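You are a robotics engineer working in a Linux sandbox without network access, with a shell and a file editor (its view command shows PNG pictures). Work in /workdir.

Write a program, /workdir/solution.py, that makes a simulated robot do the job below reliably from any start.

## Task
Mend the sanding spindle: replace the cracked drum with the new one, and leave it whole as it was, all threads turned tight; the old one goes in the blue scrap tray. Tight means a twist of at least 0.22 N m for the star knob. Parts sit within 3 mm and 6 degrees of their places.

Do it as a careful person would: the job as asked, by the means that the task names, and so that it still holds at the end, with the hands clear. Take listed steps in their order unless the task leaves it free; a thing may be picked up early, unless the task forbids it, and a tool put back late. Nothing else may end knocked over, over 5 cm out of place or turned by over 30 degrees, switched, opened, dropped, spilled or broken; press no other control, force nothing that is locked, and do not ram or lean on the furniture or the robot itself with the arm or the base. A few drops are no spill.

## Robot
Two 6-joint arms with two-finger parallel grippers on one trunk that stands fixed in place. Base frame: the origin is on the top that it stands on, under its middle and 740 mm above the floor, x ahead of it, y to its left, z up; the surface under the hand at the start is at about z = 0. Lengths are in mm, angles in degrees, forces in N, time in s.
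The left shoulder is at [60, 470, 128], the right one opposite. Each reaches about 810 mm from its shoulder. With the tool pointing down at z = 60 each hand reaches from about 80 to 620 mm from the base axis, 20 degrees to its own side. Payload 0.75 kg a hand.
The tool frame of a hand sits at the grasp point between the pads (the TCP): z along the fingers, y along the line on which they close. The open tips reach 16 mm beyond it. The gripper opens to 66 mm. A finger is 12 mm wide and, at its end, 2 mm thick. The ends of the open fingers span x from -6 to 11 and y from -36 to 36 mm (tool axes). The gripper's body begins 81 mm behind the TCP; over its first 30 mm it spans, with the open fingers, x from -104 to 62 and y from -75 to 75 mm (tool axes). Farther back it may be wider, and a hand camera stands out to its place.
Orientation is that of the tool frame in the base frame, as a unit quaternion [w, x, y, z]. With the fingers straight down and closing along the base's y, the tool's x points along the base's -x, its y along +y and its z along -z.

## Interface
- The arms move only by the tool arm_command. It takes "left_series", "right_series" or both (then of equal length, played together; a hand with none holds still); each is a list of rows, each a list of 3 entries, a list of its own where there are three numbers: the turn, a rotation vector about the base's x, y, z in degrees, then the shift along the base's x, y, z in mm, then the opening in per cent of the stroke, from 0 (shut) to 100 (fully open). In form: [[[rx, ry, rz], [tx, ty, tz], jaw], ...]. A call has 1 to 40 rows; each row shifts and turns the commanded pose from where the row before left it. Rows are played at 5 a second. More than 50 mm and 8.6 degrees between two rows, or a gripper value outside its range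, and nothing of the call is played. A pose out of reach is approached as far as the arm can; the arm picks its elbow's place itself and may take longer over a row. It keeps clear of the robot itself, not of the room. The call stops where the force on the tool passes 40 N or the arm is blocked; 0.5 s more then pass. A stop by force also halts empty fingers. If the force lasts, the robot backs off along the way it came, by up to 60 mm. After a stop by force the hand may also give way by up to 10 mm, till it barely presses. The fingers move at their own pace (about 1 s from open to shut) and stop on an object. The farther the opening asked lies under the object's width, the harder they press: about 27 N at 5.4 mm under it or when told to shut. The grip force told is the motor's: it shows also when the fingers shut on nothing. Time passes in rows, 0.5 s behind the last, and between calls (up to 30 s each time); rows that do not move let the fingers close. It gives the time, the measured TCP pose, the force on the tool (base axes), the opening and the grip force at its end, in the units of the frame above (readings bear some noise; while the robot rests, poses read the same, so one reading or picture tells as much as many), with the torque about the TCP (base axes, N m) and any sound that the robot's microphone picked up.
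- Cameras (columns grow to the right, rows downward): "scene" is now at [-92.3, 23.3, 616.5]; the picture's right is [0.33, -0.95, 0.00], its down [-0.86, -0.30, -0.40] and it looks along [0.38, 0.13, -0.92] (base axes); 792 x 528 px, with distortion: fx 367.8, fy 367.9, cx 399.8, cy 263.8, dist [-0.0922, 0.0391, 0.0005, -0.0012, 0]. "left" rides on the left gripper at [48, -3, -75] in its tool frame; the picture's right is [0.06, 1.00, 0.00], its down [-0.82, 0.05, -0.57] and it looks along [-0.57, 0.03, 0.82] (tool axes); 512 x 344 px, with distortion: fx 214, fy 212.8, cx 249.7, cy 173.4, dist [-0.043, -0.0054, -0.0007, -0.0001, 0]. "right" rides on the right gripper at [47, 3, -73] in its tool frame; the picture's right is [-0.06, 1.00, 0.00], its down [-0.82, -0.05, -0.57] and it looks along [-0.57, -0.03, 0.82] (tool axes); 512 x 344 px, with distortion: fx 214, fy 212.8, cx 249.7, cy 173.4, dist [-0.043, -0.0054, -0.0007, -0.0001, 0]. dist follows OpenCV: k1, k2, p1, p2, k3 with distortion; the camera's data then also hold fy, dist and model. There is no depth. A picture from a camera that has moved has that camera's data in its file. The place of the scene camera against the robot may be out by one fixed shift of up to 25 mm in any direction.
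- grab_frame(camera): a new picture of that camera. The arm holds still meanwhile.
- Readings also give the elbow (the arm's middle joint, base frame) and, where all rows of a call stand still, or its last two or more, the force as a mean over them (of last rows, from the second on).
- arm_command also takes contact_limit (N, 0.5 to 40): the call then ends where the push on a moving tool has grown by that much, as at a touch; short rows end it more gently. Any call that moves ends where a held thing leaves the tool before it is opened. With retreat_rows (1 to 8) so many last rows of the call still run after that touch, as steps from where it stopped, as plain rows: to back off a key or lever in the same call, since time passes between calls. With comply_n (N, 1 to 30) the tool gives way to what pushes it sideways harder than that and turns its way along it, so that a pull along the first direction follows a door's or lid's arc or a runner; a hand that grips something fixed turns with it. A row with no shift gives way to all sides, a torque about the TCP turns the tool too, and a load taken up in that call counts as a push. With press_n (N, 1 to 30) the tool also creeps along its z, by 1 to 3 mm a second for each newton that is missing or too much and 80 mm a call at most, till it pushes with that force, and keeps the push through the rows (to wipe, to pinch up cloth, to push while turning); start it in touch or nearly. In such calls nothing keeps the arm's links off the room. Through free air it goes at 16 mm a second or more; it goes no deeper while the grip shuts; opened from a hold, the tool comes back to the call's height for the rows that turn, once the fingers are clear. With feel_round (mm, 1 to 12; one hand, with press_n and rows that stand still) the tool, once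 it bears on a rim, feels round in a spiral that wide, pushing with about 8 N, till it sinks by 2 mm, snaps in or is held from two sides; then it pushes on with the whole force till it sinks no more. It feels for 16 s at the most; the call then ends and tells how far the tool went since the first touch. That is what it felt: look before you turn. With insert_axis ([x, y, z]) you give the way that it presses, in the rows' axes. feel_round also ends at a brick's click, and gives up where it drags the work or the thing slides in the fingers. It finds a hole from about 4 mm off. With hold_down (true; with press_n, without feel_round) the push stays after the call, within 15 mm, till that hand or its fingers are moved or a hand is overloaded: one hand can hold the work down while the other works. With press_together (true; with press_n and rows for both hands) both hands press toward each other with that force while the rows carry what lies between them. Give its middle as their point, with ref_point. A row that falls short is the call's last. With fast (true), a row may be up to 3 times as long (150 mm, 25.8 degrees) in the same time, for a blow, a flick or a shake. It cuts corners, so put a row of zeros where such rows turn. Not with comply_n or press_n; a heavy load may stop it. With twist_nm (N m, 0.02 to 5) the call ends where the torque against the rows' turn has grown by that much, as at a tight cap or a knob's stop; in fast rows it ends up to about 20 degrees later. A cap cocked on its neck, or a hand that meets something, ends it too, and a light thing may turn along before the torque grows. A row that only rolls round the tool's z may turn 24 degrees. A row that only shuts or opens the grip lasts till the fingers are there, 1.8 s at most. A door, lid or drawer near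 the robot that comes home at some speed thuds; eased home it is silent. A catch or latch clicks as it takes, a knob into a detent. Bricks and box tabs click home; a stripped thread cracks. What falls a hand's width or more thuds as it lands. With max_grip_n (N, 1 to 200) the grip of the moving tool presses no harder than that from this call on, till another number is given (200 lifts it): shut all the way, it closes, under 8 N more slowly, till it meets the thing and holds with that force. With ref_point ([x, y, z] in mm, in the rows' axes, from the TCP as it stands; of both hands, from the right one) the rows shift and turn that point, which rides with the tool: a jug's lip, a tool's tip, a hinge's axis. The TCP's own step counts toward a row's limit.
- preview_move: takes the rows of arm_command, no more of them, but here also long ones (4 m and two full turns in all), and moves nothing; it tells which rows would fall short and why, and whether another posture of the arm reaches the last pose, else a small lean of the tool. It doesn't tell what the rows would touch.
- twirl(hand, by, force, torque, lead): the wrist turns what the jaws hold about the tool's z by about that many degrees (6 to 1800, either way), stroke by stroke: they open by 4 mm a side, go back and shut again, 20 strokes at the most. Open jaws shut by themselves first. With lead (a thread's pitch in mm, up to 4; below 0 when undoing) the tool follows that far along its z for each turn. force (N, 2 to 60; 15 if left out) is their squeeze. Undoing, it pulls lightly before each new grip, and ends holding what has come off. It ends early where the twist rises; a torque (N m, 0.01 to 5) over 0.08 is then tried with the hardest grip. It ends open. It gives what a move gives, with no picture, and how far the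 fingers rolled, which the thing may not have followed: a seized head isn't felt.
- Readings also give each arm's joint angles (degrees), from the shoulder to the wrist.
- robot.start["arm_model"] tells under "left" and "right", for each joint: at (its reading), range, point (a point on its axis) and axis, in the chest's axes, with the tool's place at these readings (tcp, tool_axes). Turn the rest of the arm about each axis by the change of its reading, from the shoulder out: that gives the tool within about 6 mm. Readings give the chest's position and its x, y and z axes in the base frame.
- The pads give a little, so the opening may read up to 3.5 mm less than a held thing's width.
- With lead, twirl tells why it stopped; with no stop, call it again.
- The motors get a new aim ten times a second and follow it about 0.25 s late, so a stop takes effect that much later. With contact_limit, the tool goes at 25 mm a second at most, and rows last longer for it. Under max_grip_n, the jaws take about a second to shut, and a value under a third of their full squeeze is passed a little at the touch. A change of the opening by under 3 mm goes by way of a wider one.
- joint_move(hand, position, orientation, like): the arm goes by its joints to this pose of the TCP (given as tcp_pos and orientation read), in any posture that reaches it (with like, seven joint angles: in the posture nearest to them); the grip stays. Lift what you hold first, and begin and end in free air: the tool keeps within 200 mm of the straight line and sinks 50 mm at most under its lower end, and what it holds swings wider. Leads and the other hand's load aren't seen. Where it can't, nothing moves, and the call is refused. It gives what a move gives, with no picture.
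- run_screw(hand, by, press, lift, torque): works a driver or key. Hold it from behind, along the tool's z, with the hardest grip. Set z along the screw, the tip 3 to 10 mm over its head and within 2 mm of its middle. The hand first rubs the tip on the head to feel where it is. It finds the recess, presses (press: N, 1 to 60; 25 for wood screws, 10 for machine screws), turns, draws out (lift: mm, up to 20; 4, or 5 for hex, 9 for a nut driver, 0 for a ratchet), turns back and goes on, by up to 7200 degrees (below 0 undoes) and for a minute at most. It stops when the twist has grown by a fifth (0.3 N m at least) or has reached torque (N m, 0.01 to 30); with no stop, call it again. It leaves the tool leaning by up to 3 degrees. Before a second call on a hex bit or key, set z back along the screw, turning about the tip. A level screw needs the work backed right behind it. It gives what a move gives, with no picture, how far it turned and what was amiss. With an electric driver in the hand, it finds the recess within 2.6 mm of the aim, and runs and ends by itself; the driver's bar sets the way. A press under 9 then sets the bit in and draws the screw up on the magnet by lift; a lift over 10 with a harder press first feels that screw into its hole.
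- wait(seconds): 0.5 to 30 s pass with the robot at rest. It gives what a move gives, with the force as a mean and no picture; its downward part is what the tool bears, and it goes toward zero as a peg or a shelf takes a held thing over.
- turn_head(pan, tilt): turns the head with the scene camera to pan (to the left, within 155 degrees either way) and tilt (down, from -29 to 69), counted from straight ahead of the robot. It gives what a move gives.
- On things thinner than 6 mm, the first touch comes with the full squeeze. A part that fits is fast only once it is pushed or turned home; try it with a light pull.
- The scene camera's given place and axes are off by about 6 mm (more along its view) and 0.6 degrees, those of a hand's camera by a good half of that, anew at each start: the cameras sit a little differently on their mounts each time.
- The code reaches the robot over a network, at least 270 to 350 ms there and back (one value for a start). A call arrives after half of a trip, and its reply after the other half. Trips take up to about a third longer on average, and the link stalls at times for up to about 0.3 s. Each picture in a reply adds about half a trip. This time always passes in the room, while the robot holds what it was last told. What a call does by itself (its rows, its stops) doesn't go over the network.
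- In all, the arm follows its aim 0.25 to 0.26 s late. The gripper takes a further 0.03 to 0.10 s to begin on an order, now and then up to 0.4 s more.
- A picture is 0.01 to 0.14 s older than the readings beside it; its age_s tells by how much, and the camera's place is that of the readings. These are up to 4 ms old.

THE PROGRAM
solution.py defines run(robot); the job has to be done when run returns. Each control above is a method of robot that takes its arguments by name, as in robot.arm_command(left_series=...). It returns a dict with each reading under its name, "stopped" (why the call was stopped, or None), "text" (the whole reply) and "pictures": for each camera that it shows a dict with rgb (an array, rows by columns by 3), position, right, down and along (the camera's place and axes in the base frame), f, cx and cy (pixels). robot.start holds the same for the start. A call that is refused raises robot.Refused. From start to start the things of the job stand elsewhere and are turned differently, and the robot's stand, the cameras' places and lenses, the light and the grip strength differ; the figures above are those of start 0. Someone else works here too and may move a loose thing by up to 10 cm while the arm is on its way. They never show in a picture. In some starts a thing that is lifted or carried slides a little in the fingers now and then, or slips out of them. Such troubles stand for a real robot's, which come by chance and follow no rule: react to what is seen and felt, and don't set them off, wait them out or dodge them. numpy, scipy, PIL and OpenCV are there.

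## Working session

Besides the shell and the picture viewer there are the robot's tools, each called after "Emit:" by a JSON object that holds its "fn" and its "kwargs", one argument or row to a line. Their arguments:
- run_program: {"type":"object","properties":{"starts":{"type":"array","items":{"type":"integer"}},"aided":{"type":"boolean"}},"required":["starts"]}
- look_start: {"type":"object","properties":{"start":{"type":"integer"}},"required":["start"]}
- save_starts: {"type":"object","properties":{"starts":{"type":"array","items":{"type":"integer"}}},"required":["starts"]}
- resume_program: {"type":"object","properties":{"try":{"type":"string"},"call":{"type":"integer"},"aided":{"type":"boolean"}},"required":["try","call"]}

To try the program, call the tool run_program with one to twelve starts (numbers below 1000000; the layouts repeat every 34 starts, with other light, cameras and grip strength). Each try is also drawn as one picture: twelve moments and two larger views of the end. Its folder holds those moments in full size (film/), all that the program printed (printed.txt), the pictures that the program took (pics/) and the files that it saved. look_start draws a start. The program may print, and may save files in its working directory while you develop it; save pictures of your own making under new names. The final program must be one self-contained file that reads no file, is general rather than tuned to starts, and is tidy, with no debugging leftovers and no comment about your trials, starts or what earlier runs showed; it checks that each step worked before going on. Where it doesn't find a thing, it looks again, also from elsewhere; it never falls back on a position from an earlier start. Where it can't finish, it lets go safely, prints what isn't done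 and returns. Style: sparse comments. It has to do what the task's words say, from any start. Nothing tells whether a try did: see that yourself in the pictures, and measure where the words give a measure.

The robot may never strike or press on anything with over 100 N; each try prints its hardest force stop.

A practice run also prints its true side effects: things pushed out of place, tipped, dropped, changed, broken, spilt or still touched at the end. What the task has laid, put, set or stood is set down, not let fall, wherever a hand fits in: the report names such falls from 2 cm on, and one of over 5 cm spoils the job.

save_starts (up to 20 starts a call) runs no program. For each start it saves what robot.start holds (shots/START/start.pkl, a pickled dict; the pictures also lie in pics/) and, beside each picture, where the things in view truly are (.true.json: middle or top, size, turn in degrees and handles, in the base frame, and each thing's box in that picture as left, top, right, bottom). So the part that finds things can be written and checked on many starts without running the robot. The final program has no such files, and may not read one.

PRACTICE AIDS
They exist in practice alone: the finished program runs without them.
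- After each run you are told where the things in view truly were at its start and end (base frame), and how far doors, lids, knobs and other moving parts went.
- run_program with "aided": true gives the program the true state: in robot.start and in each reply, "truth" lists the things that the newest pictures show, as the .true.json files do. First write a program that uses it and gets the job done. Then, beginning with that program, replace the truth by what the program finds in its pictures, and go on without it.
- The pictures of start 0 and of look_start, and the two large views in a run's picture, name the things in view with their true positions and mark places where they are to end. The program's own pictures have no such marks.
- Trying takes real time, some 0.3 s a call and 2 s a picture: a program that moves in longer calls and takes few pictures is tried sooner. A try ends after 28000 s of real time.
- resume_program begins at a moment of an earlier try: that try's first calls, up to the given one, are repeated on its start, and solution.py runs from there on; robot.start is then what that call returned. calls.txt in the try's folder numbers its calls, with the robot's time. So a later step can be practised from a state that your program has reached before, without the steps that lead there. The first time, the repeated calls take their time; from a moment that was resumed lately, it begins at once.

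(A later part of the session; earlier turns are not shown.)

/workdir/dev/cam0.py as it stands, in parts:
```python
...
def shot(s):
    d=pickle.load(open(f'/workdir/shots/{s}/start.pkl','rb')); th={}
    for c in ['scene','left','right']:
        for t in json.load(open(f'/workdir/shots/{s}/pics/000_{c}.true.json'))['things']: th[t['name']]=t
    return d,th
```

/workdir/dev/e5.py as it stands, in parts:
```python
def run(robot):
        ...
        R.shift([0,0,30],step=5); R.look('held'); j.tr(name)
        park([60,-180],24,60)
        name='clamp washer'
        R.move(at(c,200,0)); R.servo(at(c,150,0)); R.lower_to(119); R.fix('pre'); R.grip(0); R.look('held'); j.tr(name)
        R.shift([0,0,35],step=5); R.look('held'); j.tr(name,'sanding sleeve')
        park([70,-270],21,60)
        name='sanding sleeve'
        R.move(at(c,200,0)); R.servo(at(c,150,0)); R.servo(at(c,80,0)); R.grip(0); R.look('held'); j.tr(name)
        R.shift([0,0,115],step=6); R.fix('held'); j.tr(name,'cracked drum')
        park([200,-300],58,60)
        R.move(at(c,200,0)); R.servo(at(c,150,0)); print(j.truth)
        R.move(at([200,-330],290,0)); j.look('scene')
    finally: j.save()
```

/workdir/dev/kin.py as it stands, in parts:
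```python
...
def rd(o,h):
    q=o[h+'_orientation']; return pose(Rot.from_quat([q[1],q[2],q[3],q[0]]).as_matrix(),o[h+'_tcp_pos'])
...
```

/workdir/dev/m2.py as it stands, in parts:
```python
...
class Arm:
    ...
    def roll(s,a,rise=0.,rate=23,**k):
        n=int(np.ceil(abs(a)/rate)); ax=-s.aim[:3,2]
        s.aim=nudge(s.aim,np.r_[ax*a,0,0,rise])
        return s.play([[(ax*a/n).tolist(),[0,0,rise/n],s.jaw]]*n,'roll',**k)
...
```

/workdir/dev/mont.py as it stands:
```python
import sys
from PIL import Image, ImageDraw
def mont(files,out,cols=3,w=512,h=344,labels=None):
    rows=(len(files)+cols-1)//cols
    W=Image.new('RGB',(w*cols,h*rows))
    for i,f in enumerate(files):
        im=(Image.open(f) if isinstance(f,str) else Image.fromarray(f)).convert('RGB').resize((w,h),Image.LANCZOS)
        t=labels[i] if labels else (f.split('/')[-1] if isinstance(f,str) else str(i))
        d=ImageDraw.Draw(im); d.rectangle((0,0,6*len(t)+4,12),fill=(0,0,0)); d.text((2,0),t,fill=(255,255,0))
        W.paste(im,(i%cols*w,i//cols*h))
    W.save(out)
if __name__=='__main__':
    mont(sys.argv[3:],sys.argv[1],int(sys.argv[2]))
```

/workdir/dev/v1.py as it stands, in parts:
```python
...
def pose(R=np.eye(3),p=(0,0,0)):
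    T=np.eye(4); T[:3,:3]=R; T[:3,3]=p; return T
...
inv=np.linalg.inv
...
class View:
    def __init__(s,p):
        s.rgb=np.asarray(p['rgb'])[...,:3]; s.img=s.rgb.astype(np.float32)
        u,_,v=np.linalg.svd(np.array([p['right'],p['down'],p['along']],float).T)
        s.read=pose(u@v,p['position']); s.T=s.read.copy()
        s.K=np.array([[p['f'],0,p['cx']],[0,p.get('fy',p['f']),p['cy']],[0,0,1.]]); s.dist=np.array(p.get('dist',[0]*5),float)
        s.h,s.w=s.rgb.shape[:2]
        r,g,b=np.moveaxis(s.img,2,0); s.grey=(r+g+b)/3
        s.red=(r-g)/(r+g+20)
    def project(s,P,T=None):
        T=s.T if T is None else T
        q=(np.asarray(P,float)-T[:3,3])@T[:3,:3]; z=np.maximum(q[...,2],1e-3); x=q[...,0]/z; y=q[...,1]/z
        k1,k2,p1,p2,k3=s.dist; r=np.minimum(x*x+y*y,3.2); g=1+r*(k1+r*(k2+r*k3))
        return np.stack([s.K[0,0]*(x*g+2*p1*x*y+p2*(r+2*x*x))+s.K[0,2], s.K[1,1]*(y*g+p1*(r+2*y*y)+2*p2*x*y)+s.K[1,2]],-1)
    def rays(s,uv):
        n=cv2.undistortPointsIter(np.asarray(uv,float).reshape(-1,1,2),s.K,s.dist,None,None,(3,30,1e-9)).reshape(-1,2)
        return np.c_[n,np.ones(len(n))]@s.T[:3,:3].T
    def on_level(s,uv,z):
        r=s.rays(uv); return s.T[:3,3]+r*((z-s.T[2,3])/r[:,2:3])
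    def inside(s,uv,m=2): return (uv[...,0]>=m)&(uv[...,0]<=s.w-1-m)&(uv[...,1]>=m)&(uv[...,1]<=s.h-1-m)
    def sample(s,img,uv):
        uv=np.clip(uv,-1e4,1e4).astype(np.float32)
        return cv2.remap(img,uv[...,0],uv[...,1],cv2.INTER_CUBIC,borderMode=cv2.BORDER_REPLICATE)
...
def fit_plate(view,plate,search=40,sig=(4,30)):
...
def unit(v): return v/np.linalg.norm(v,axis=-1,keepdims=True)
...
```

View /tmp/m.png

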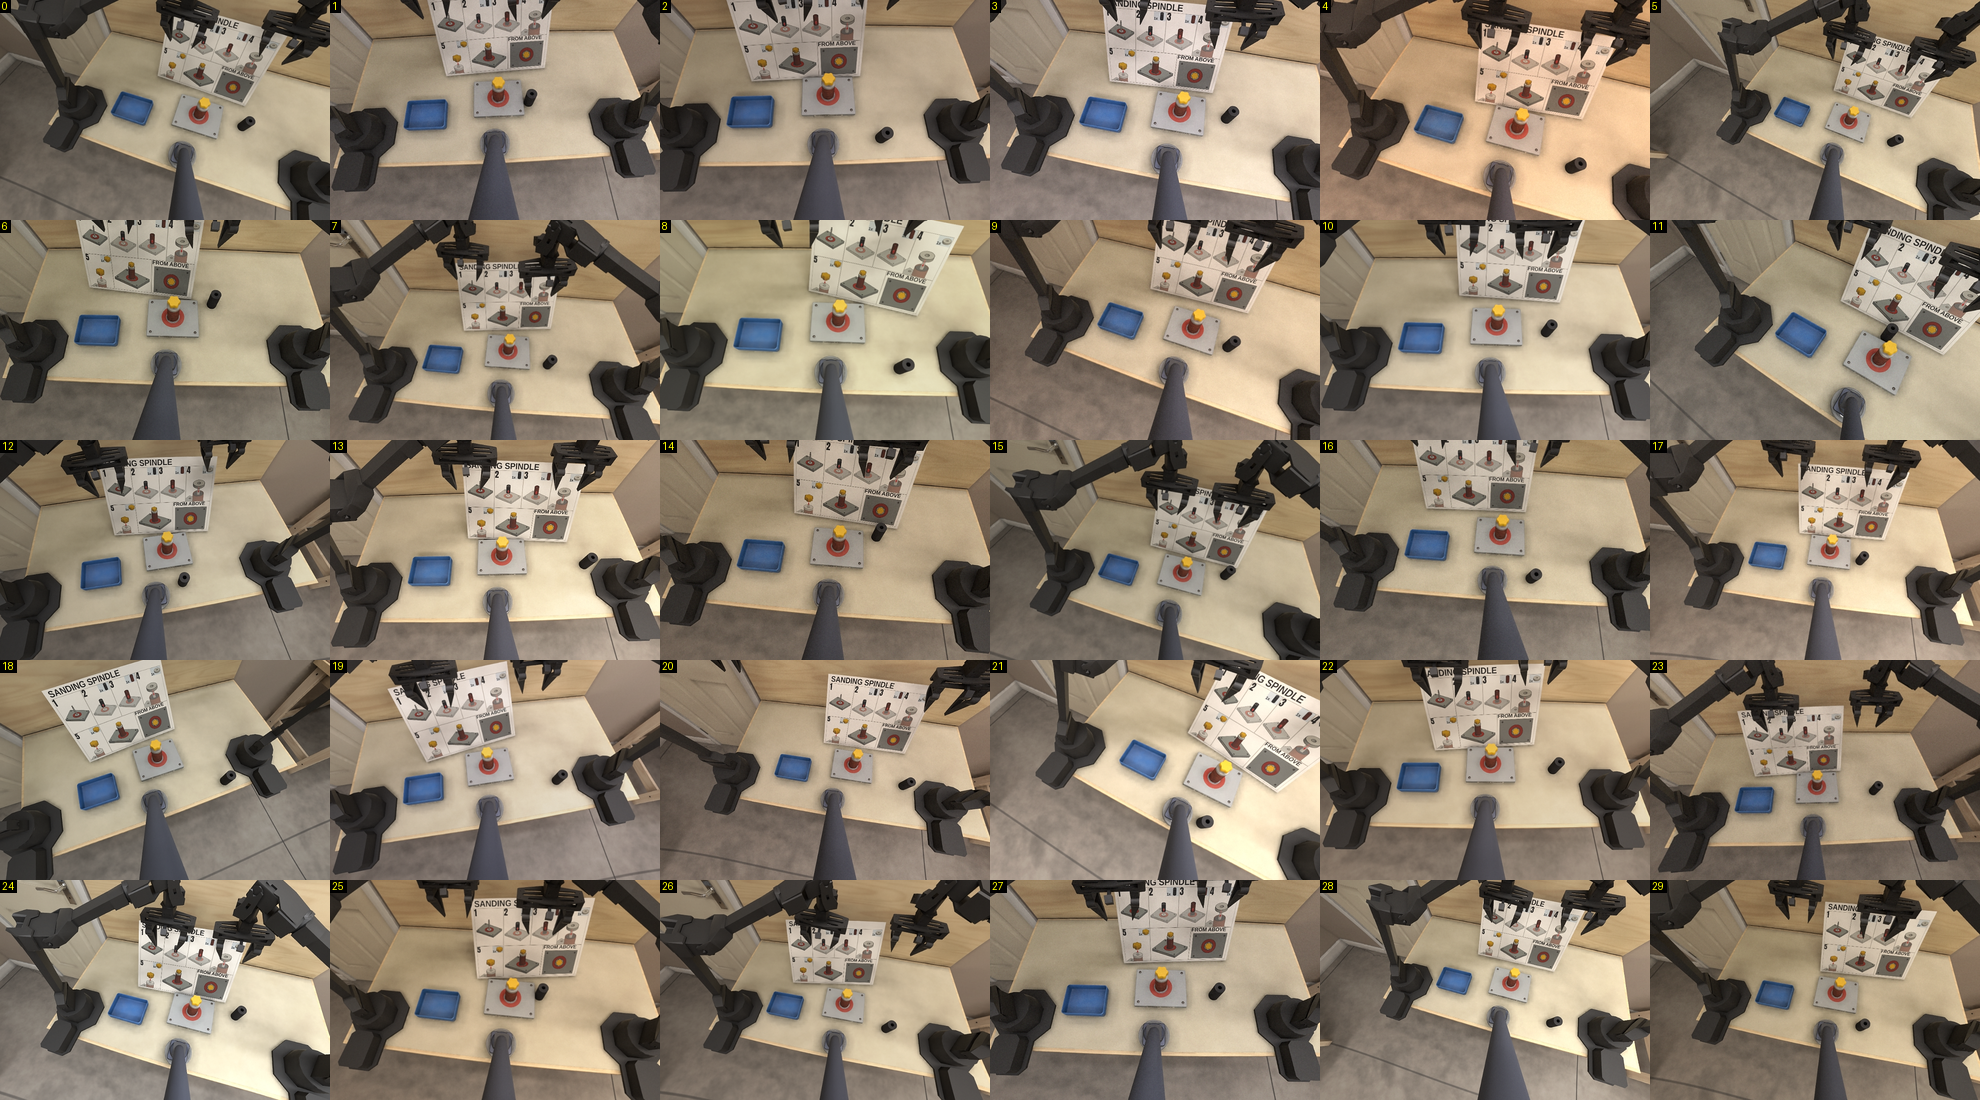

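```bash
cd /workdir && cat > /tmp/a.py <<'E'
import sys; sys.path.insert(0,'dev')
from v1 import *
from cam0 import shot
import pickle
np.set_printoptions(precision=2, suppress=True, linewidth=200)
def white(v):
    g=np.mgrid[-30:300:12,-380:380:12].reshape(2,-1).T; P=np.c_[g,0*g[:,0]]
    uv=v.project(P); uv=uv[v.inside(uv)]; c=v.sample(v.img,uv[None])[0]
    c=c[(c[:,0]>c[:,2]*1.03)&(c.sum(1)>np.percentile(c.sum(1),90)*.7)]
    return np.median(c,0)
def feat(c,w):
    c=(c+4)/(w+4); return np.array([c[...,1],np.log(c[...,0]/c[...,1]),np.log(c[...,1]/c[...,2])]).T
out={}
for s in range(34):
    d,th=shot(s); v=View(d['pictures']['scene']); c=np.array(th['star knob']['centre'][:2]+[0.])
    fit_plate(v,pose(p=c),40,(.6,15)); w=white(v)
    dr=np.array(th['new drum']['centre'][:2]+[0.]); tr=np.array(th.get('scrap tray',th.get('blue scrap tray'))['centre'][:2]+[4.])
    pts=dict(knob=c+[0,0,135],sleeve=c+[-21,0,55],ring=c+[-10,34,18],plate=c+[-30,60,18],drum=dr+[0,0,25],tray=tr,t1=[0,-330,0],t2=[330,330,0],t3=[90,110,0])
    for k,p in pts.items():
        uv=v.project(np.array(p,float)); col=v.sample(cv2.blur(v.img,(3,3)),uv[None,None])[0,0]
        out.setdefault(k,[]).append(feat(col,w))
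    out.setdefault('w',[]).append(w)
for k,a in out.items():
    a=np.array(a); print(k,np.percentile(a,[0,10,50,90,100],axis=0).T.ravel())
log=pickle.load(open('runs/008_start0/log.pkl','rb'))
v=View(log[-1][3]['pictures']['scene']); fit_plate(v,pose(p=[180,-20,0]),40,(.6,15)); w=white(v)
for k,p in dict(washer=(1205,770),cracked=(975,520),cr2=(945,545),page=(850,260),panel=(1060,420),wall=(1200,80),sleeve=(1280,630),floor=(500,850),pole=(880,900),polebase=(820,770),robot=(1450,860)).items():
    print(k,feat(cv2.blur(v.img,(3,3))[p[1]//2,p[0]//2],w))
f=lambda p,z:v.on_level(np.array([p],float)/2-.25,z)[0]
A,B=f((757,365),0),f((1172,508),0); print(A,B,np.linalg.norm(A-B),np.degrees(np.arctan2(*(A-B)[1::-1])))
for z in (255,265,275): print(z,f((818,15),z),f((1382,166),z))
print('table',f((540,165),0),f((1584,420),0),f((235,595),0),f((1390,1000),0))
print('base',[f(p,10)[:2] for p in ((1420,720),(1340,768),(1335,875),(1395,960),(1530,752),(515,503),(487,430),(415,410),(475,590))])
# page frame
C,D=f((818,15),265),f((1382,166),265); o=(A+B)/2; u=unit(B-A); up=(C+D)/2-o; up-=u*(up@u); print('page height',np.linalg.norm(up),'lean',np.degrees(np.arccos(unit(up)[2]))); up=unit(up); n=np.cross(u,up)
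for k,p in dict(knob=(1118,420),c1=(1068,340),c2=(1222,392),c3=(1172,492),c4=(1025,443),ringr=(1153,427),k5=(827,313)).items():
    r=v.rays(np.array([p])/2-.25)[0]; q=v.T[:3,3]+r*((o-v.T[:3,3])@n/(r@n)); print(k,(q-o)@u,(q-o)@up)
E
python3 /tmp/a.py
```

```text
Traceback (most recent call last):
  File "/tmp/a.py", line 17, in <module>
    dr=np.array(th['new drum']['centre'][:2]+[0.]); tr=np.array(th.get('scrap tray',th.get('blue scrap tray'))['centre'][:2]+[4.])
                                                                ~~~~~~~~~~~~~~~~~~~~~~~~~~~~~~~~~~~~~~~~~~~~~~^^^^^^^^^^
KeyError: 'centre'
```

```bash
cd /workdir && sed -i "s/tr=np.array(th.get('scrap tray',th.get('blue scrap tray'))\['centre'\]\[:2\]+\[4.\])/tr=np.array([120,225,4.])/" /tmp/a.py && python3 /tmp/a.py; python3 -c "
import sys; sys.path.insert(0,'dev')
from cam0 import shot
d,th=shot(18)
for k,v in th.items(): print(k,v)"
```

```text
knob [ 1.    1.01  1.04  1.06  1.06 -0.05  0.09  0.15  0.17  0.18  0.66  0.76  0.92  0.99  1.01]
sleeve [0.26 0.27 0.28 0.28 0.29 0.48 0.49 0.51 0.53 0.53 0.05 0.07 0.09 0.12 0.15]
ring [0.33 0.34 0.35 0.36 0.36 0.76 0.77 0.79 0.81 0.82 0.02 0.03 0.04 0.06 0.07]
plate [ 0.89  0.9   0.92  0.93  0.94 -0.06 -0.06 -0.06 -0.05 -0.04 -0.13 -0.12 -0.11 -0.11 -0.1 ]
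drum [ 0.15  0.17  0.19  0.33  0.41 -0.05 -0.03  0.01  0.02  0.03 -0.14 -0.13 -0.07 -0.03 -0.01]
tray [ 0.58  0.59  0.6   0.62  0.65 -0.5  -0.48 -0.47 -0.4  -0.38 -0.54 -0.53 -0.52 -0.5  -0.47]
t1 [ 0.38  1.12  1.17  1.19  1.23 -0.09 -0.05 -0.02 -0.01 -0.   -0.14 -0.01  0.01  0.01  0.02]
t2 [ 0.71  0.77  0.8   0.89  0.96 -0.02  0.01  0.01  0.02  0.03 -0.05  0.04  0.06  0.07  0.08]
t3 [ 0.88  0.89  1.02  1.05  1.06 -0.01 -0.01 -0.    0.    0.01 -0.01  0.01  0.01  0.02  0.03]
w [173.47 180.7  197.43 228.2  253.43 157.66 165.12 180.57 205.78 236.19 133.65 138.29 153.86 178.47 202.15]
washer [ 1.24 -0.05 -0.1 ]
cracked [0.59 0.1  0.08]
cr2 [0.41 0.14 0.13]
page [ 1.03 -0.06 -0.09]
panel [ 0.6  -0.05 -0.06]
wall [0.68 0.1  0.15]
sleeve [0.25 0.54 0.17]
floor [ 0.59  0.01 -0.04]
pole [ 0.38 -0.07 -0.21]
polebase [ 0.38 -0.06 -0.15]
robot [ 0.19  0.01 -0.03]
[319.84 211.51   0.  ] [ 294.4 -206.4    0. ] 418.67598031463746 86.51689592427252
255 [482.63 205.38 255.  ] [ 455.99 -223.76  255.  ]
265 [466.26 200.3  265.  ] [ 440.39 -216.49  265.  ]
275 [449.9  195.21 275.  ] [ 424.79 -209.23  275.  ]
table [514.   557.61   0.  ] [ 533.83 -604.3     0.  ] [-58.19 573.39   0.  ] [ -53.48 -414.1     0.  ]
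base [array([ 160.44, -429.52]), array([ 100.06, -365.35]), array([  17.84, -365.29]), array([ -26.87, -410.29]), array([ 162.19, -516.25]), array([102.31, 365.22]), array([162.79, 427.72]), array([160.73, 507.72]), array([ 16.39, 359.84])]
page height 302.8394608303429 lean 28.948977426465643
knob 128.30273771498472 64.40782343315391
c1 60.44310260663626 118.48463124534096
c2 194.6673349927235 117.9530654714472
c3 201.68435843367064 15.435686660579066
c4 61.457313327655385 13.136975268450962
ringr 158.1982012642272 68.82997361044858
k5 -150.53654470967007 74.14440260346669
new drum {'name': 'new drum', 'centre': [-8.0, -305.0, 38.0], 'size': [38.0, 38.0, 76.0], 'yaw': -179.0, 'tilt': 0, 'foot_top_z': [0.0, 76.0]}
sanding sleeve {'name': 'sanding sleeve', 'centre': [180.0, -70.0, 61.0], 'size': [43.0, 43.0, 79.0], 'yaw': -90.0, 'tilt': 0, 'foot_top_z': [22.0, 101.0]}
clamp washer {'name': 'clamp washer', 'centre': [180.0, -70.0, 105.0], 'size': [44.0, 44.0, 13.0], 'yaw': -90.0, 'tilt': 0, 'foot_top_z': [98.0, 111.0]}
star knob {'name': 'star knob', 'centre': [180.0, -70.0, 123.0], 'size': [39.0, 39.0, 24.0], 'yaw': -90.0, 'tilt': 0, 'foot_top_z': [111.0, 135.0]}
blue scrap tray {'name': 'blue scrap tray', 'top': [120.0, 200.0, 4.0], 'size': [142.0, 102.0], 'yaw': -90.0}
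door lever {'name': 'door lever', 'centre': [572.0, 712.0, 281.0], 'handles': [[494.0, 742.0, 282.0]], 'moves': 'turns', 'axis': [-1.0, 0.0, 0.0], 'pivot': [552.0, 672.0, 280.0], 'now': -0.0, 'shut_open': [0.0, 40.0]}
```

```bash
mkdir -p /workdir/src && cd /workdir && cat > src/a_vision.py <<'E'
"""Replaces the cracked drum of the sanding spindle. Lengths in mm, angles in degrees."""
from collections import namedtuple

import cv2
import numpy as np
from numpy.linalg import inv, norm
from scipy import ndimage
from scipy.optimize import least_squares
from scipy.spatial.transform import Rotation

X, Y, UP = np.eye(3)
DOWN = np.diag([-1., 1., -1.])

# rim: where the widest section begins; grasp: TCP over the foot; seat: the foot on the spindle.
Part = namedtuple('Part', 'name radius rim height grasp seat lobes tint')
KNOB = Part('star knob', 18.2, 8, 24, 23, 111, 6, ((.25, 2), (-.25, .45), (.45, 9)))
WASHER = Part('clamp washer', 22, 3, 13, 20, 98, 0, ((.35, 2), (-.16, .04), (-.3, -.045)))
SLEEVE = Part('sanding sleeve', 21.5, 0, 79, 58, 22, 0, ((-1, .6), (.27, 9), (-.3, .45)))
OLD_DRUM = Part('cracked drum', 19, 0, 76, 56, 22, 0, ((.15, .72), (.055, .27), (.045, .35)))
NEW_DRUM = Part('new drum', 19, 0, 76, 56, 22, 0, ((-1, .42), (-.2, .17), (-.35, .2)))
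RED = ((.12, .7), (.45, 9), (-.3, .4))
BLUE = ((.15, 1.2), (-2, -.25), (-2, -.3))
PANEL = ((.3, .75), (-.15, .05), (-.2, .02))

PLATE_HALF, PLATE_TOP, RING_RADIUS, STUD_TOP = np.array([72., 92.]), 18., 41.45, 124.
SCREWS = np.array([[60, 80, 0], [60, -80, 0], [-60, -80, 0], [-60, 80, 0.]]) + PLATE_TOP * UP
TRAY_HALF, TRAY_TOP, TRAY_FLOOR = np.array([55., 75.]), 35., 4.
PAGE_HALF, PAGE_HEIGHT, PAGE_LEAN = 210., 303., 29.
TABLE = np.array([[-50., -580.], [510., 580.]])


def unit(v):
    return v / (norm(v, axis=-1, keepdims=True) + 1e-12)


def wrap(angle):
    return (angle + 180) % 360 - 180


def turn(vector):
    return Rotation.from_rotvec(vector, degrees=True).as_matrix()


def rotvec(R):
    return Rotation.from_matrix(R).as_rotvec(degrees=True)


def swing(a, b):
    """The shortest rotation vector that turns direction a into b."""
    axis = np.cross(a, b)
    return unit(axis) * np.degrees(np.arctan2(norm(axis), a @ b))


def pose(R=np.eye(3), p=(0, 0, 0)):
    T = np.eye(4)
    T[:3, :3], T[:3, 3] = R, p
    return T


def apply(T, points):
    return np.asarray(points, float) @ T[:3, :3].T + T[:3, 3]


def nudge(T, x):
    return pose(turn(x[:3]) @ T[:3, :3], T[:3, 3] + x[3:6])


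def offset(A, B):
    """The nudge that takes A to B."""
    return np.r_[rotvec(B[:3, :3] @ A[:3, :3].T), B[:3, 3] - A[:3, 3]]


def raised(T, dz):
    return pose(T[:3, :3], T[:3, 3] + dz * UP)


def heading(degrees):
    a = np.radians(degrees)
    return np.stack([np.cos(a), np.sin(a), 0 * a], -1)


def grid(*axes):
    return np.stack(np.meshgrid(*axes, indexing='ij'), -1).reshape(-1, len(axes)).astype(float)


class View:
    """A picture with its camera. Colours are judged against the table's."""

    def __init__(self, picture):
        self.rgb = np.asarray(picture['rgb'])[..., :3].astype(np.float32)
        self.grey = self.rgb.mean(2)
        self.redness = (self.rgb[..., 0] - self.rgb[..., 1]) / (self.rgb[..., 0] + self.rgb[..., 1] + 20)
        u, _, v = np.linalg.svd(np.array([picture['right'], picture['down'], picture['along']], float).T)
        self.given = pose(u @ v, picture['position'])
        self.T = self.given.copy()
        self.K = np.array([[picture['f'], 0, picture['cx']],
                           [0, picture.get('fy', picture['f']), picture['cy']], [0, 0, 1.]])
        self.dist = np.array(picture.get('dist', [0] * 5), float)
        self.size = np.array(self.grey.shape[::-1])
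        self.white = None

    @property
    def eye(self):
        return self.T[:3, 3]

    def project(self, points, T=None):
        T = self.T if T is None else T
        q = (np.asarray(points, float) - T[:3, 3]) @ T[:3, :3]
        depth = np.maximum(q[..., 2], 1e-3)
        x, y = q[..., 0] / depth, q[..., 1] / depth
        k1, k2, p1, p2, k3 = self.dist
        r = np.minimum(x * x + y * y, 3.2)
        gain = 1 + r * (k1 + r * (k2 + r * k3))
        u = x * gain + 2 * p1 * x * y + p2 * (r + 2 * x * x)
        v = y * gain + 2 * p2 * x * y + p1 * (r + 2 * y * y)
        return np.stack([self.K[0, 0] * u + self.K[0, 2], self.K[1, 1] * v + self.K[1, 2]], -1)

    def on_level(self, uv, z):
        flat = cv2.undistortPointsIter(np.asarray(uv, float).reshape(-1, 1, 2), self.K, self.dist,
                                       None, None, (3, 30, 1e-9)).reshape(-1, 2)
        rays = np.c_[flat, np.ones(len(flat))] @ self.T[:3, :3].T
        return self.eye + rays * (z - self.eye[2]) / np.minimum(rays[:, 2:], -1e-3)

    def inside(self, uv, margin=2):
        return ((uv >= margin) & (uv <= self.size - 1 - margin)).all(-1)

    def sample(self, image, uv, order=cv2.INTER_LINEAR):
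        flat = np.clip(uv, -1e4, 1e4).astype(np.float32).reshape(-1, 2)
        rows = np.pad(flat, ((0, -len(flat) % 1024), (0, 0))).reshape(-1, 1024, 2)
        values = cv2.remap(image, rows, None, order, borderMode=cv2.BORDER_REPLICATE)
        return values.reshape(-1, *image.shape[2:])[:len(flat)].reshape(*uv.shape[:-1], *image.shape[2:])

    def plan(self, image, centre, half, step):
        g = np.arange(-half, half + 1e-6, step)
        points = grid(g, g, [0]).reshape(len(g), len(g), 3) + centre
        uv = self.project(points)
        return self.sample(image, uv, cv2.INTER_CUBIC), points, self.inside(uv, 0)

    def table_colour(self):
        uv = self.project(grid(np.arange(-30, 300, 8), np.arange(-380, 380, 8), [0]))
        c = self.sample(self.rgb, uv[self.inside(uv)])
        return np.median(c[c.sum(1) > .7 * np.percentile(c.sum(1), 90)], 0)

    def tint(self, ranges):
        """How well each pixel meets the ranges of brightness, log(red/green) and log(green/blue)."""
        r, g, b = np.moveaxis((cv2.GaussianBlur(self.rgb, (0, 0), .7) + 4) / (self.white + 4), 2, 0)
        match = 1
        for value, (low, high), soft in zip((g, np.log(r / g), np.log(g / b)), ranges, (.1, .05, .04)):
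            match = match * np.clip(.5 + np.minimum(value - low, high - value) / soft, 0, 1)
        return match.astype(np.float32)

    def normals(self, points, along, out, T=None):
        uv = self.project(points, T)
        n = unit((self.project(points + .1 * along, T) - uv)[:, ::-1] * [1, -1])
        return uv, n * np.sign((n * (self.project(points + .1 * out, T) - uv)).sum(1))[:, None]

    def edges(self, image, uv, normals, reach, weight=None):
        """The strongest step of the image along each normal, and its strength."""
        t = np.arange(-reach - 1.5, reach + 1.51, .25)
        line = uv[:, None] + normals[:, None] * t[:, None]
        slope = 4 * ndimage.gaussian_filter1d(self.sample(image, line, cv2.INTER_CUBIC), 3, axis=1, order=1)
        slope = norm(slope, axis=2) if image.ndim == 3 else slope
        peak = (slope >= np.roll(slope, 1, 1)) & (slope >= np.roll(slope, -1, 1))
        merit = slope * peak
        if weight is not None:
            step = 2.5 * normals[:, None]
            merit = merit * (self.sample(weight, line - step) - self.sample(weight, line + step) > .4)
        i, k = np.arange(len(uv)), merit[:, 6:-6].argmax(1) + 6
        found = uv + normals * (t[k] + .25 * vertex(*(slope[i, k + d] for d in (-1, 0, 1))))[:, None]
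        return found, merit[i, k] * self.inside(found, 3)


def vertex(a, b, c):
    return np.clip(.5 * (a - c) / np.minimum(a - 2 * b + c, -1e-9), -1, 1)


def disc(radius, half, step):
    g = np.arange(-half, half + 1e-6, step)
    return np.clip((radius - np.hypot(*np.meshgrid(g, g))) / step + .5, 0, 1).astype(np.float32)


def find_ring(view, centre, half):
    """The best place for the plate's red ring within half of centre, and its score."""
    red, points, seen = view.plan(view.redness, np.r_[centre[:2], PLATE_TOP], half + 56, 2)
    ring, beyond = disc(41, 56, 2) - disc(29, 56, 2), disc(56, 56, 2) - disc(46, 56, 2)
    mask = (np.clip((red - .12) / .1, 0, 1) * seen).astype(np.float32)
    score = cv2.filter2D(mask, -1, ring / ring.sum() - beyond / beyond.sum())[28:-28, 28:-28]
    i, j = np.unravel_index(score.argmax(), score.shape)
    return points[i + 28, j + 28], score[i, j]


def find_screws(view, places, reach):
    """The indices and pixels of the screw heads that show near the given places."""
    head = ndimage.gaussian_filter(1 - .6 * disc(5, 9, .5) + .3 * disc(2, 9, .5), 1.5)
    indices, pixels = [], []
    for k, place in enumerate(places):
        grey, points, seen = view.plan(view.grey, place, reach + 9, .5)
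        score = cv2.matchTemplate(grey, head, cv2.TM_CCOEFF_NORMED)
        score[~ndimage.minimum_filter(seen, 23)[18:-18, 18:-18]] = -1
        i, j = np.unravel_index(score.argmax(), score.shape)
        if score[i, j] > .7 and 0 < min(i, j) and max(i, j) < len(score) - 1 \
                and score[i - 1:i + 2, j - 1:j + 2].min() > 0:
            shift = [vertex(*score[i - 1:i + 2, j]), vertex(*score[i, j - 1:j + 2]), 0]
            indices.append(k)
            pixels.append(view.project(points[i + 18, j + 18] + .5 * np.array(shift)))
    return indices, np.reshape(pixels, (-1, 2))


def fit_plate(view, plate, spread):
    """Corrects the camera's pose by the plate's ring and screws; spread is the pose's doubt before."""
    before, centre = view.T.copy(), apply(plate, PLATE_TOP * UP)
    seen, score = find_ring(view, centre, max(12, 2 * spread[1]))
    if score < .2:
        return False
    view.T[:3, 3] += centre - seen
    out = heading(np.arange(0, 360, 5.))
    ring, screws = centre + RING_RADIUS * out, apply(plate, SCREWS)
    for reach, screw_reach in ((6, 12), (3, 10), (2, 4)):
        uv, n = view.normals(ring, np.cross(UP, out), out)
        edge, strength = view.edges(-view.redness, uv, n, reach)
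        ok = (strength > .02) & (view.sample(view.redness, edge - 2.5 * n) > .15) \
            & (view.sample(view.redness, edge + 2.5 * n) < .15) & (view.sample(view.grey, edge + 3 * n) > 60)
        which, pixels = find_screws(view, screws, screw_reach)

        def misfit(x):
            T = nudge(before, x)
            return np.r_[((view.project(ring, T) - edge) * n).sum(1)[ok] / .5,
                         (view.project(screws[which], T) - pixels).ravel() / .25, x / np.repeat(spread, 3)]
        fit = least_squares(misfit, offset(before, view.T), loss='soft_l1', f_scale=2)
        view.T = nudge(before, fit.x)
    good = ok.sum() >= 24 and len(which) >= (1 if spread[0] < 1 else 2) and np.median(abs(fit.fun)) < 1
    if not good:
        view.T = before
    return good


def fit_mount(view, given):
    """The hand camera's pose in the tool frame, from the outline of the open fingers."""
    points, along, out = [], [], []
    sides = (([8.94, 33, 16], [-9.96, 0, 0], [0, -1, 0], np.linspace(.25, .75, 6)),
             ([-1.02, 33, 16], [-5.13, 0, -30], [0, -1, 0], np.linspace(.1, 1, 12)),
             ([8.94, 34.31, 16], [5.85, 13.55, -30], [1, 0, 1], np.linspace(.08, .8, 12)))
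    for mirror in (np.array([1., -1, 1]), np.ones(3)):
        for start, run, normal, shares in sides:
            points += [(start + share * np.array(run)) * mirror for share in shares]
            along += [unit(run * mirror)] * len(shares)
            out += [normal * mirror] * len(shares)
    points, along, out = np.array(points), np.array(along), np.array(out)
    T, dark = given.copy(), np.clip(view.grey, 0, 90)
    shifts = grid(*[np.arange(-13.2, 13.3, 1.2)] * 3)
    uv, n = view.project(points - shifts[:, None], T), view.normals(points, along, out, T)[1]
    T[:3, 3] += shifts[(view.sample(dark, uv + 2 * n) - view.sample(dark, uv - 2 * n)).mean(1).argmax()]
    for reach in (4, 3, 2):
        uv, n = view.normals(points, along, out, T)
        edge, strength = view.edges(view.grey, uv, n, reach)
        ok = (strength > 8) & (view.sample(view.grey, edge - 2.5 * n) < 70) \
            & (view.sample(view.grey, edge + 2.5 * n) > 90)

        def misfit(x):
            return np.r_[((view.project(points, pose(T[:3, :3], x)) - edge) * n).sum(1)[ok] / .3,
                         (x - given[:3, 3]) / 4]
        T[:3, 3] = least_squares(misfit, T[:3, 3], loss='soft_l1').x
    return T, ok.mean()


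def outline(eye, part, foot, axis, arcs=16, sides=10):
    """Points of a part's silhouette, their radial directions and which end (-1, 1) or side (0) they are on."""
    foot, axis = foot[..., None, :], axis[..., None, :]
    rise = ((eye - foot) * axis).sum(-1, keepdims=True)
    across = eye - foot - rise * axis
    front = unit(across)
    limit = np.arccos(np.minimum(part.radius / (norm(across, axis=-1, keepdims=True) + 1e-9), 1))
    k = ((np.arange(arcs) + .5) / arcs * 2 - 1)[:, None]
    near, far, flank = limit * k, np.pi + (np.pi - limit) * k, limit * np.repeat([1, -1], sides)[:, None]
    angle = np.concatenate([np.where(rise > part.rim, near, far), np.where(rise < part.height, near, far), flank], -2)
    radial = np.cos(angle) * front + np.sin(angle) * np.cross(axis, front)
    share = np.r_[np.zeros(arcs), np.ones(arcs), np.tile((np.arange(sides) + .5) / sides, 2)][:, None]
    points = foot + part.radius * radial + axis * (part.rim + share * (part.height - part.rim))
    return points, radial, np.repeat([-1, 1, 0], [arcs, arcs, 2 * sides])


def silhouette_score(view, part, tint, feet, axes):
    """For each pose: the part's colour just inside its outline less that just outside."""
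    uv = view.project(outline(view.eye, part, feet, axes, 7, 3 if part.height > 30 else 0)[0])
    spoke = uv - uv.mean(-2, keepdims=True)
    inner = view.sample(tint, uv - .12 * spoke) + view.sample(tint, uv - .35 * spoke)
    outer = view.sample(tint, uv + .08 * spoke + 2 * unit(spoke)) + view.sample(tint, uv + .3 * spoke)
    return ((inner - outer) * view.inside(uv)).mean(-1) / 2


def fit_part(view, part, tint, T, prior, spread):
    """Refines the pose T of a part by its edges. spread is the doubt of prior, in prior's own axes."""
    x = np.r_[offset(np.eye(4), inv(prior) @ T), 0, 0]
    free = np.r_[spread, 3, 3] if part.lobes else np.r_[spread, .01, .01]
    middle = .5 * (part.rim + part.height) * UP
    for reach in (5, 3, 2):
        T = prior @ nudge(np.eye(4), x)
        points, radial, end = outline(view.eye, part, T[:3, 3], T[:3, 2], 24, 12 if part.height > 30 else 1)
        local, spokes = apply(inv(T), points), radial @ T[:3, :3]
        angle = part.lobes * np.arctan2(spokes[:, 1], spokes[:, 0])
        wave = np.c_[np.cos(angle), np.sin(angle)]

        def placed(x):
            return apply(prior @ nudge(np.eye(4), x), local + spokes * (wave @ x[6:])[:, None])
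        along = np.where(end[:, None] == 0, T[:3, 2], np.cross(T[:3, 2], radial))
        uv, n = view.normals(placed(x), along, points - apply(T, middle))
        edge, strength = view.edges(LIN(view), uv, n, reach + (1 if part.lobes else 0), tint)
        ok = strength > 3

        def misfit(x):
            return np.r_[((view.project(placed(x)) - edge) * n).sum(1)[ok] / .6, x / free]
        fit = least_squares(misfit, x, loss='soft_l1')
        x = fit.x
    view.dbg=(edge[ok],uv,fit.fun[:-8]*.6,x)
    return prior @ nudge(np.eye(4), x), (abs(fit.fun[:-8]) < 2).sum() / len(ok)
LIN=lambda v:v.rgb
E
cat > dev/t1.py <<'E'
import sys; sys.path.insert(0,'src'); sys.path.insert(0,'dev')
import a_vision as V
from a_vision import *
import pickle
from mont import mont
np.set_printoptions(precision=2, suppress=True, linewidth=200,floatmode='fixed')
log=pickle.load(open('runs/008_start0/log.pkl','rb'))
def get(i):
    l=log[i-1]; v=View(l[3]['pictures']['right']); return v,l[4]['right'],{t['name']:t for t in l[3].get('truth',[])}
v0,_,_=get(4); white=v0.table_colour(); print(white)
from kin import rd
given=inv(rd(log[4][3],'right'))
mount=log[10][4]['right'][1]
def crop(v,uv,e,S=4,half=60):
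    c=uv.mean(0).astype(int); im=np.pad(v.rgb,((half,half),(half,half),(0,0)))[c[1]:c[1]+2*half,c[0]:c[0]+2*half]
    im=cv2.resize(im,None,fx=S,fy=S,interpolation=cv2.INTER_CUBIC).clip(0,255).astype(np.uint8)
    for p in uv: cv2.circle(im,tuple(((p-c+half+.5)*S).astype(int).tolist()),1,(0,0,255),-1)
    for p in e: cv2.circle(im,tuple(((p-c+half+.5)*S).astype(int).tolist()),1,(0,255,0),-1)
    return im
ims=[];lab=[]
for lin in (0,1):
  V.LIN=(lambda v:v.rgb) if not lin else (lambda v:(255*(v.rgb/255)**2.2).astype(np.float32))
  for i,part in ((67,KNOB),(69,KNOB),(78,KNOB),(80,KNOB),(89,WASHER),(95,WASHER),(97,WASHER),(99,WASHER),(108,WASHER),(110,WASHER),(119,SLEEVE),(129,SLEEVE),(131,SLEEVE),(142,SLEEVE),(153,OLD_DRUM),(153,NEW_DRUM)):
    v,(T,m),th=get(i); v.white=white; v.T=T@m
    ok=fit_plate(v,pose(p=[180,-20,0]),(.7,4))
    t=th[part.name]; foot=np.array(t['centre'])-part.height/2*UP; foot[2]=t['foot_top_z'][0]
    tint=v.tint(part.tint)
    feet=foot+grid(*[np.arange(-6,6.1,1.5)]*3); sc=silhouette_score(v,part,tint,feet,UP)
    P,q=fit_part(v,part,tint,pose(p=feet[sc.argmax()]),pose(p=foot),[2,2,.1,5,5,5])
    e,uv,r,x=v.dbg; print(i,part.name[:7],int(ok),'sc %.2f q %.2f'%(sc.max(),q),x,'rms %.2f'%np.sqrt(np.mean(r**2)),t['tilt'])
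    if lin==0: ims.append(crop(v,uv,e,3,75)); lab.append(f'{i}')
mont(ims,'/tmp/m.png',6,320,320,lab)
E
python3 dev/t1.py
```

```text
[195.69 172.00 146.90]
67 star kn 1 sc 0.99 q 0.78 [ 1.22 -1.67 -0.00 -0.60 -1.06 -3.02 -0.33  1.44] rms 0.88 1
69 star kn 1 sc 1.00 q 0.74 [-5.78  4.48 -0.00 -0.41 -0.52 -1.49 -1.38  0.41] rms 1.08 3
78 star kn 1 sc 1.00 q 0.94 [ 7.41 -6.44  0.00  0.67  0.65 -0.14 -1.51  0.16] rms 0.62 0
80 star kn 1 sc 1.00 q 0.96 [ 0.64 -0.79  0.00 -1.13 -0.69 -2.41 -1.36  0.37] rms 0.53 0
89 clamp w 1 sc 0.39 q 0.46 [-0.13 13.68  0.00 -1.81  0.25  3.75  0.00  0.00] rms 0.53 0
95 clamp w 1 sc 0.33 q 0.28 [ 1.09  0.66 -0.00 -0.60  1.67 11.33  0.00  0.00] rms 0.77 0
97 clamp w 1 sc 0.16 q 0.26 [-1.34  0.24 -0.00  0.94  2.03  3.22  0.00  0.00] rms 0.87 1
99 clamp w 1 sc 0.35 q 0.24 [ 0.61  4.19  0.00  4.37  3.23 -6.50 -0.00  0.00] rms 1.00 1
108 clamp w 1 sc 0.93 q 0.72 [-10.62   0.85  -0.00  -0.59  -0.52  -2.62   0.00   0.00] rms 0.62 0
110 clamp w 1 sc 1.00 q 1.00 [ 2.25 -0.88 -0.00 -0.53 -1.09 -3.44 -0.00  0.00] rms 0.25 0
119 sanding 1 sc 0.34 q 0.78 [-0.08 -0.26 -0.00  1.19 -0.01 -3.93 -0.00  0.00] rms 0.16 0
129 sanding 1 sc 0.40 q 0.68 [ 0.20 -0.03 -0.00  0.81  0.00 -1.86 -0.00  0.00] rms 0.50 0
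131 sanding 1 sc 0.87 q 0.49 [-0.27  1.21  0.00  0.36 -0.57  0.52 -0.00  0.00] rms 0.64 1
142 sanding 1 sc 1.00 q 1.00 [ 0.61  0.33 -0.00  1.17  4.66 -7.88 -0.00  0.00] rms 0.15 0
153 cracked 1 sc 0.93 q 0.92 [-0.19  0.28 -0.00  0.50 -0.29 -2.36  0.00  0.00] rms 0.44 0
153 new dru 1 sc 1.00 q 0.99 [ 0.08  0.08 -0.00  0.94 -3.96 -3.78 -0.00  0.00] rms 0.27 0
67 star kn 1 sc 0.99 q 0.74 [ 1.57 -1.69  0.00 -0.45 -0.75 -2.50 -0.36  1.45] rms 1.01 1
69 star kn 1 sc 1.00 q 0.66 [-8.81  1.03 -0.00  0.03 -1.63 -0.43 -1.51  0.23] rms 1.23 3
78 star kn 1 sc 1.00 q 0.88 [10.79 -2.32 -0.00 -0.95  1.32  1.29 -1.52  0.17] rms 0.71 0
80 star kn 1 sc 1.00 q 0.92 [ 1.04 -0.20 -0.00 -0.88 -0.02 -6.38 -1.41  0.24] rms 0.65 0
89 clamp w 1 sc 0.39 q 0.50 [ 0.88 11.54 -0.00 -0.93  0.27  2.28  0.00  0.00] rms 0.62 0
95 clamp w 1 sc 0.33 q 0.26 [ 0.93  0.61 -0.00 -1.24  1.53 13.51  0.00  0.00] rms 0.71 0
97 clamp w 1 sc 0.16 q 0.22 [-0.70  0.63 -0.00 -0.78  2.22  9.97  0.00  0.00] rms 1.02 1
99 clamp w 1 sc 0.35 q 0.34 [10.08  1.23  0.00  3.70  4.43 -2.80 -0.00  0.00] rms 0.59 1
108 clamp w 1 sc 0.93 q 0.80 [-11.52   1.53  -0.00  -0.76  -0.87  -2.20   0.00   0.00] rms 0.59 0
110 clamp w 1 sc 1.00 q 1.00 [ 1.62 -0.79 -0.00 -0.32 -0.89 -5.37 -0.00  0.00] rms 0.26 0
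119 sanding 1 sc 0.34 q 0.78 [-0.08 -0.28 -0.00  0.70  0.01 -2.16 -0.00  0.00] rms 0.17 0
129 sanding 1 sc 0.40 q 0.53 [ 0.10  0.44  0.00  0.62 -0.03 -1.80  0.00  0.00] rms 0.45 0
131 sanding 1 sc 0.87 q 0.36 [-0.48  0.74  0.00  0.03 -0.65  1.61 -0.00  0.00] rms 0.40 1
142 sanding 1 sc 1.00 q 1.00 [ 0.57  0.28  0.00  0.99  4.22 -6.81 -0.00  0.00] rms 0.14 0
153 cracked 1 sc 0.93 q 0.88 [-0.20  0.55 -0.00  0.14 -0.28 -1.77  0.00  0.00] rms 0.52 0
153 new dru 1 sc 1.00 q 0.85 [-0.99 -0.19  0.00 -0.14 -0.86 -0.53  0.00  0.00] rms 0.25 0
```

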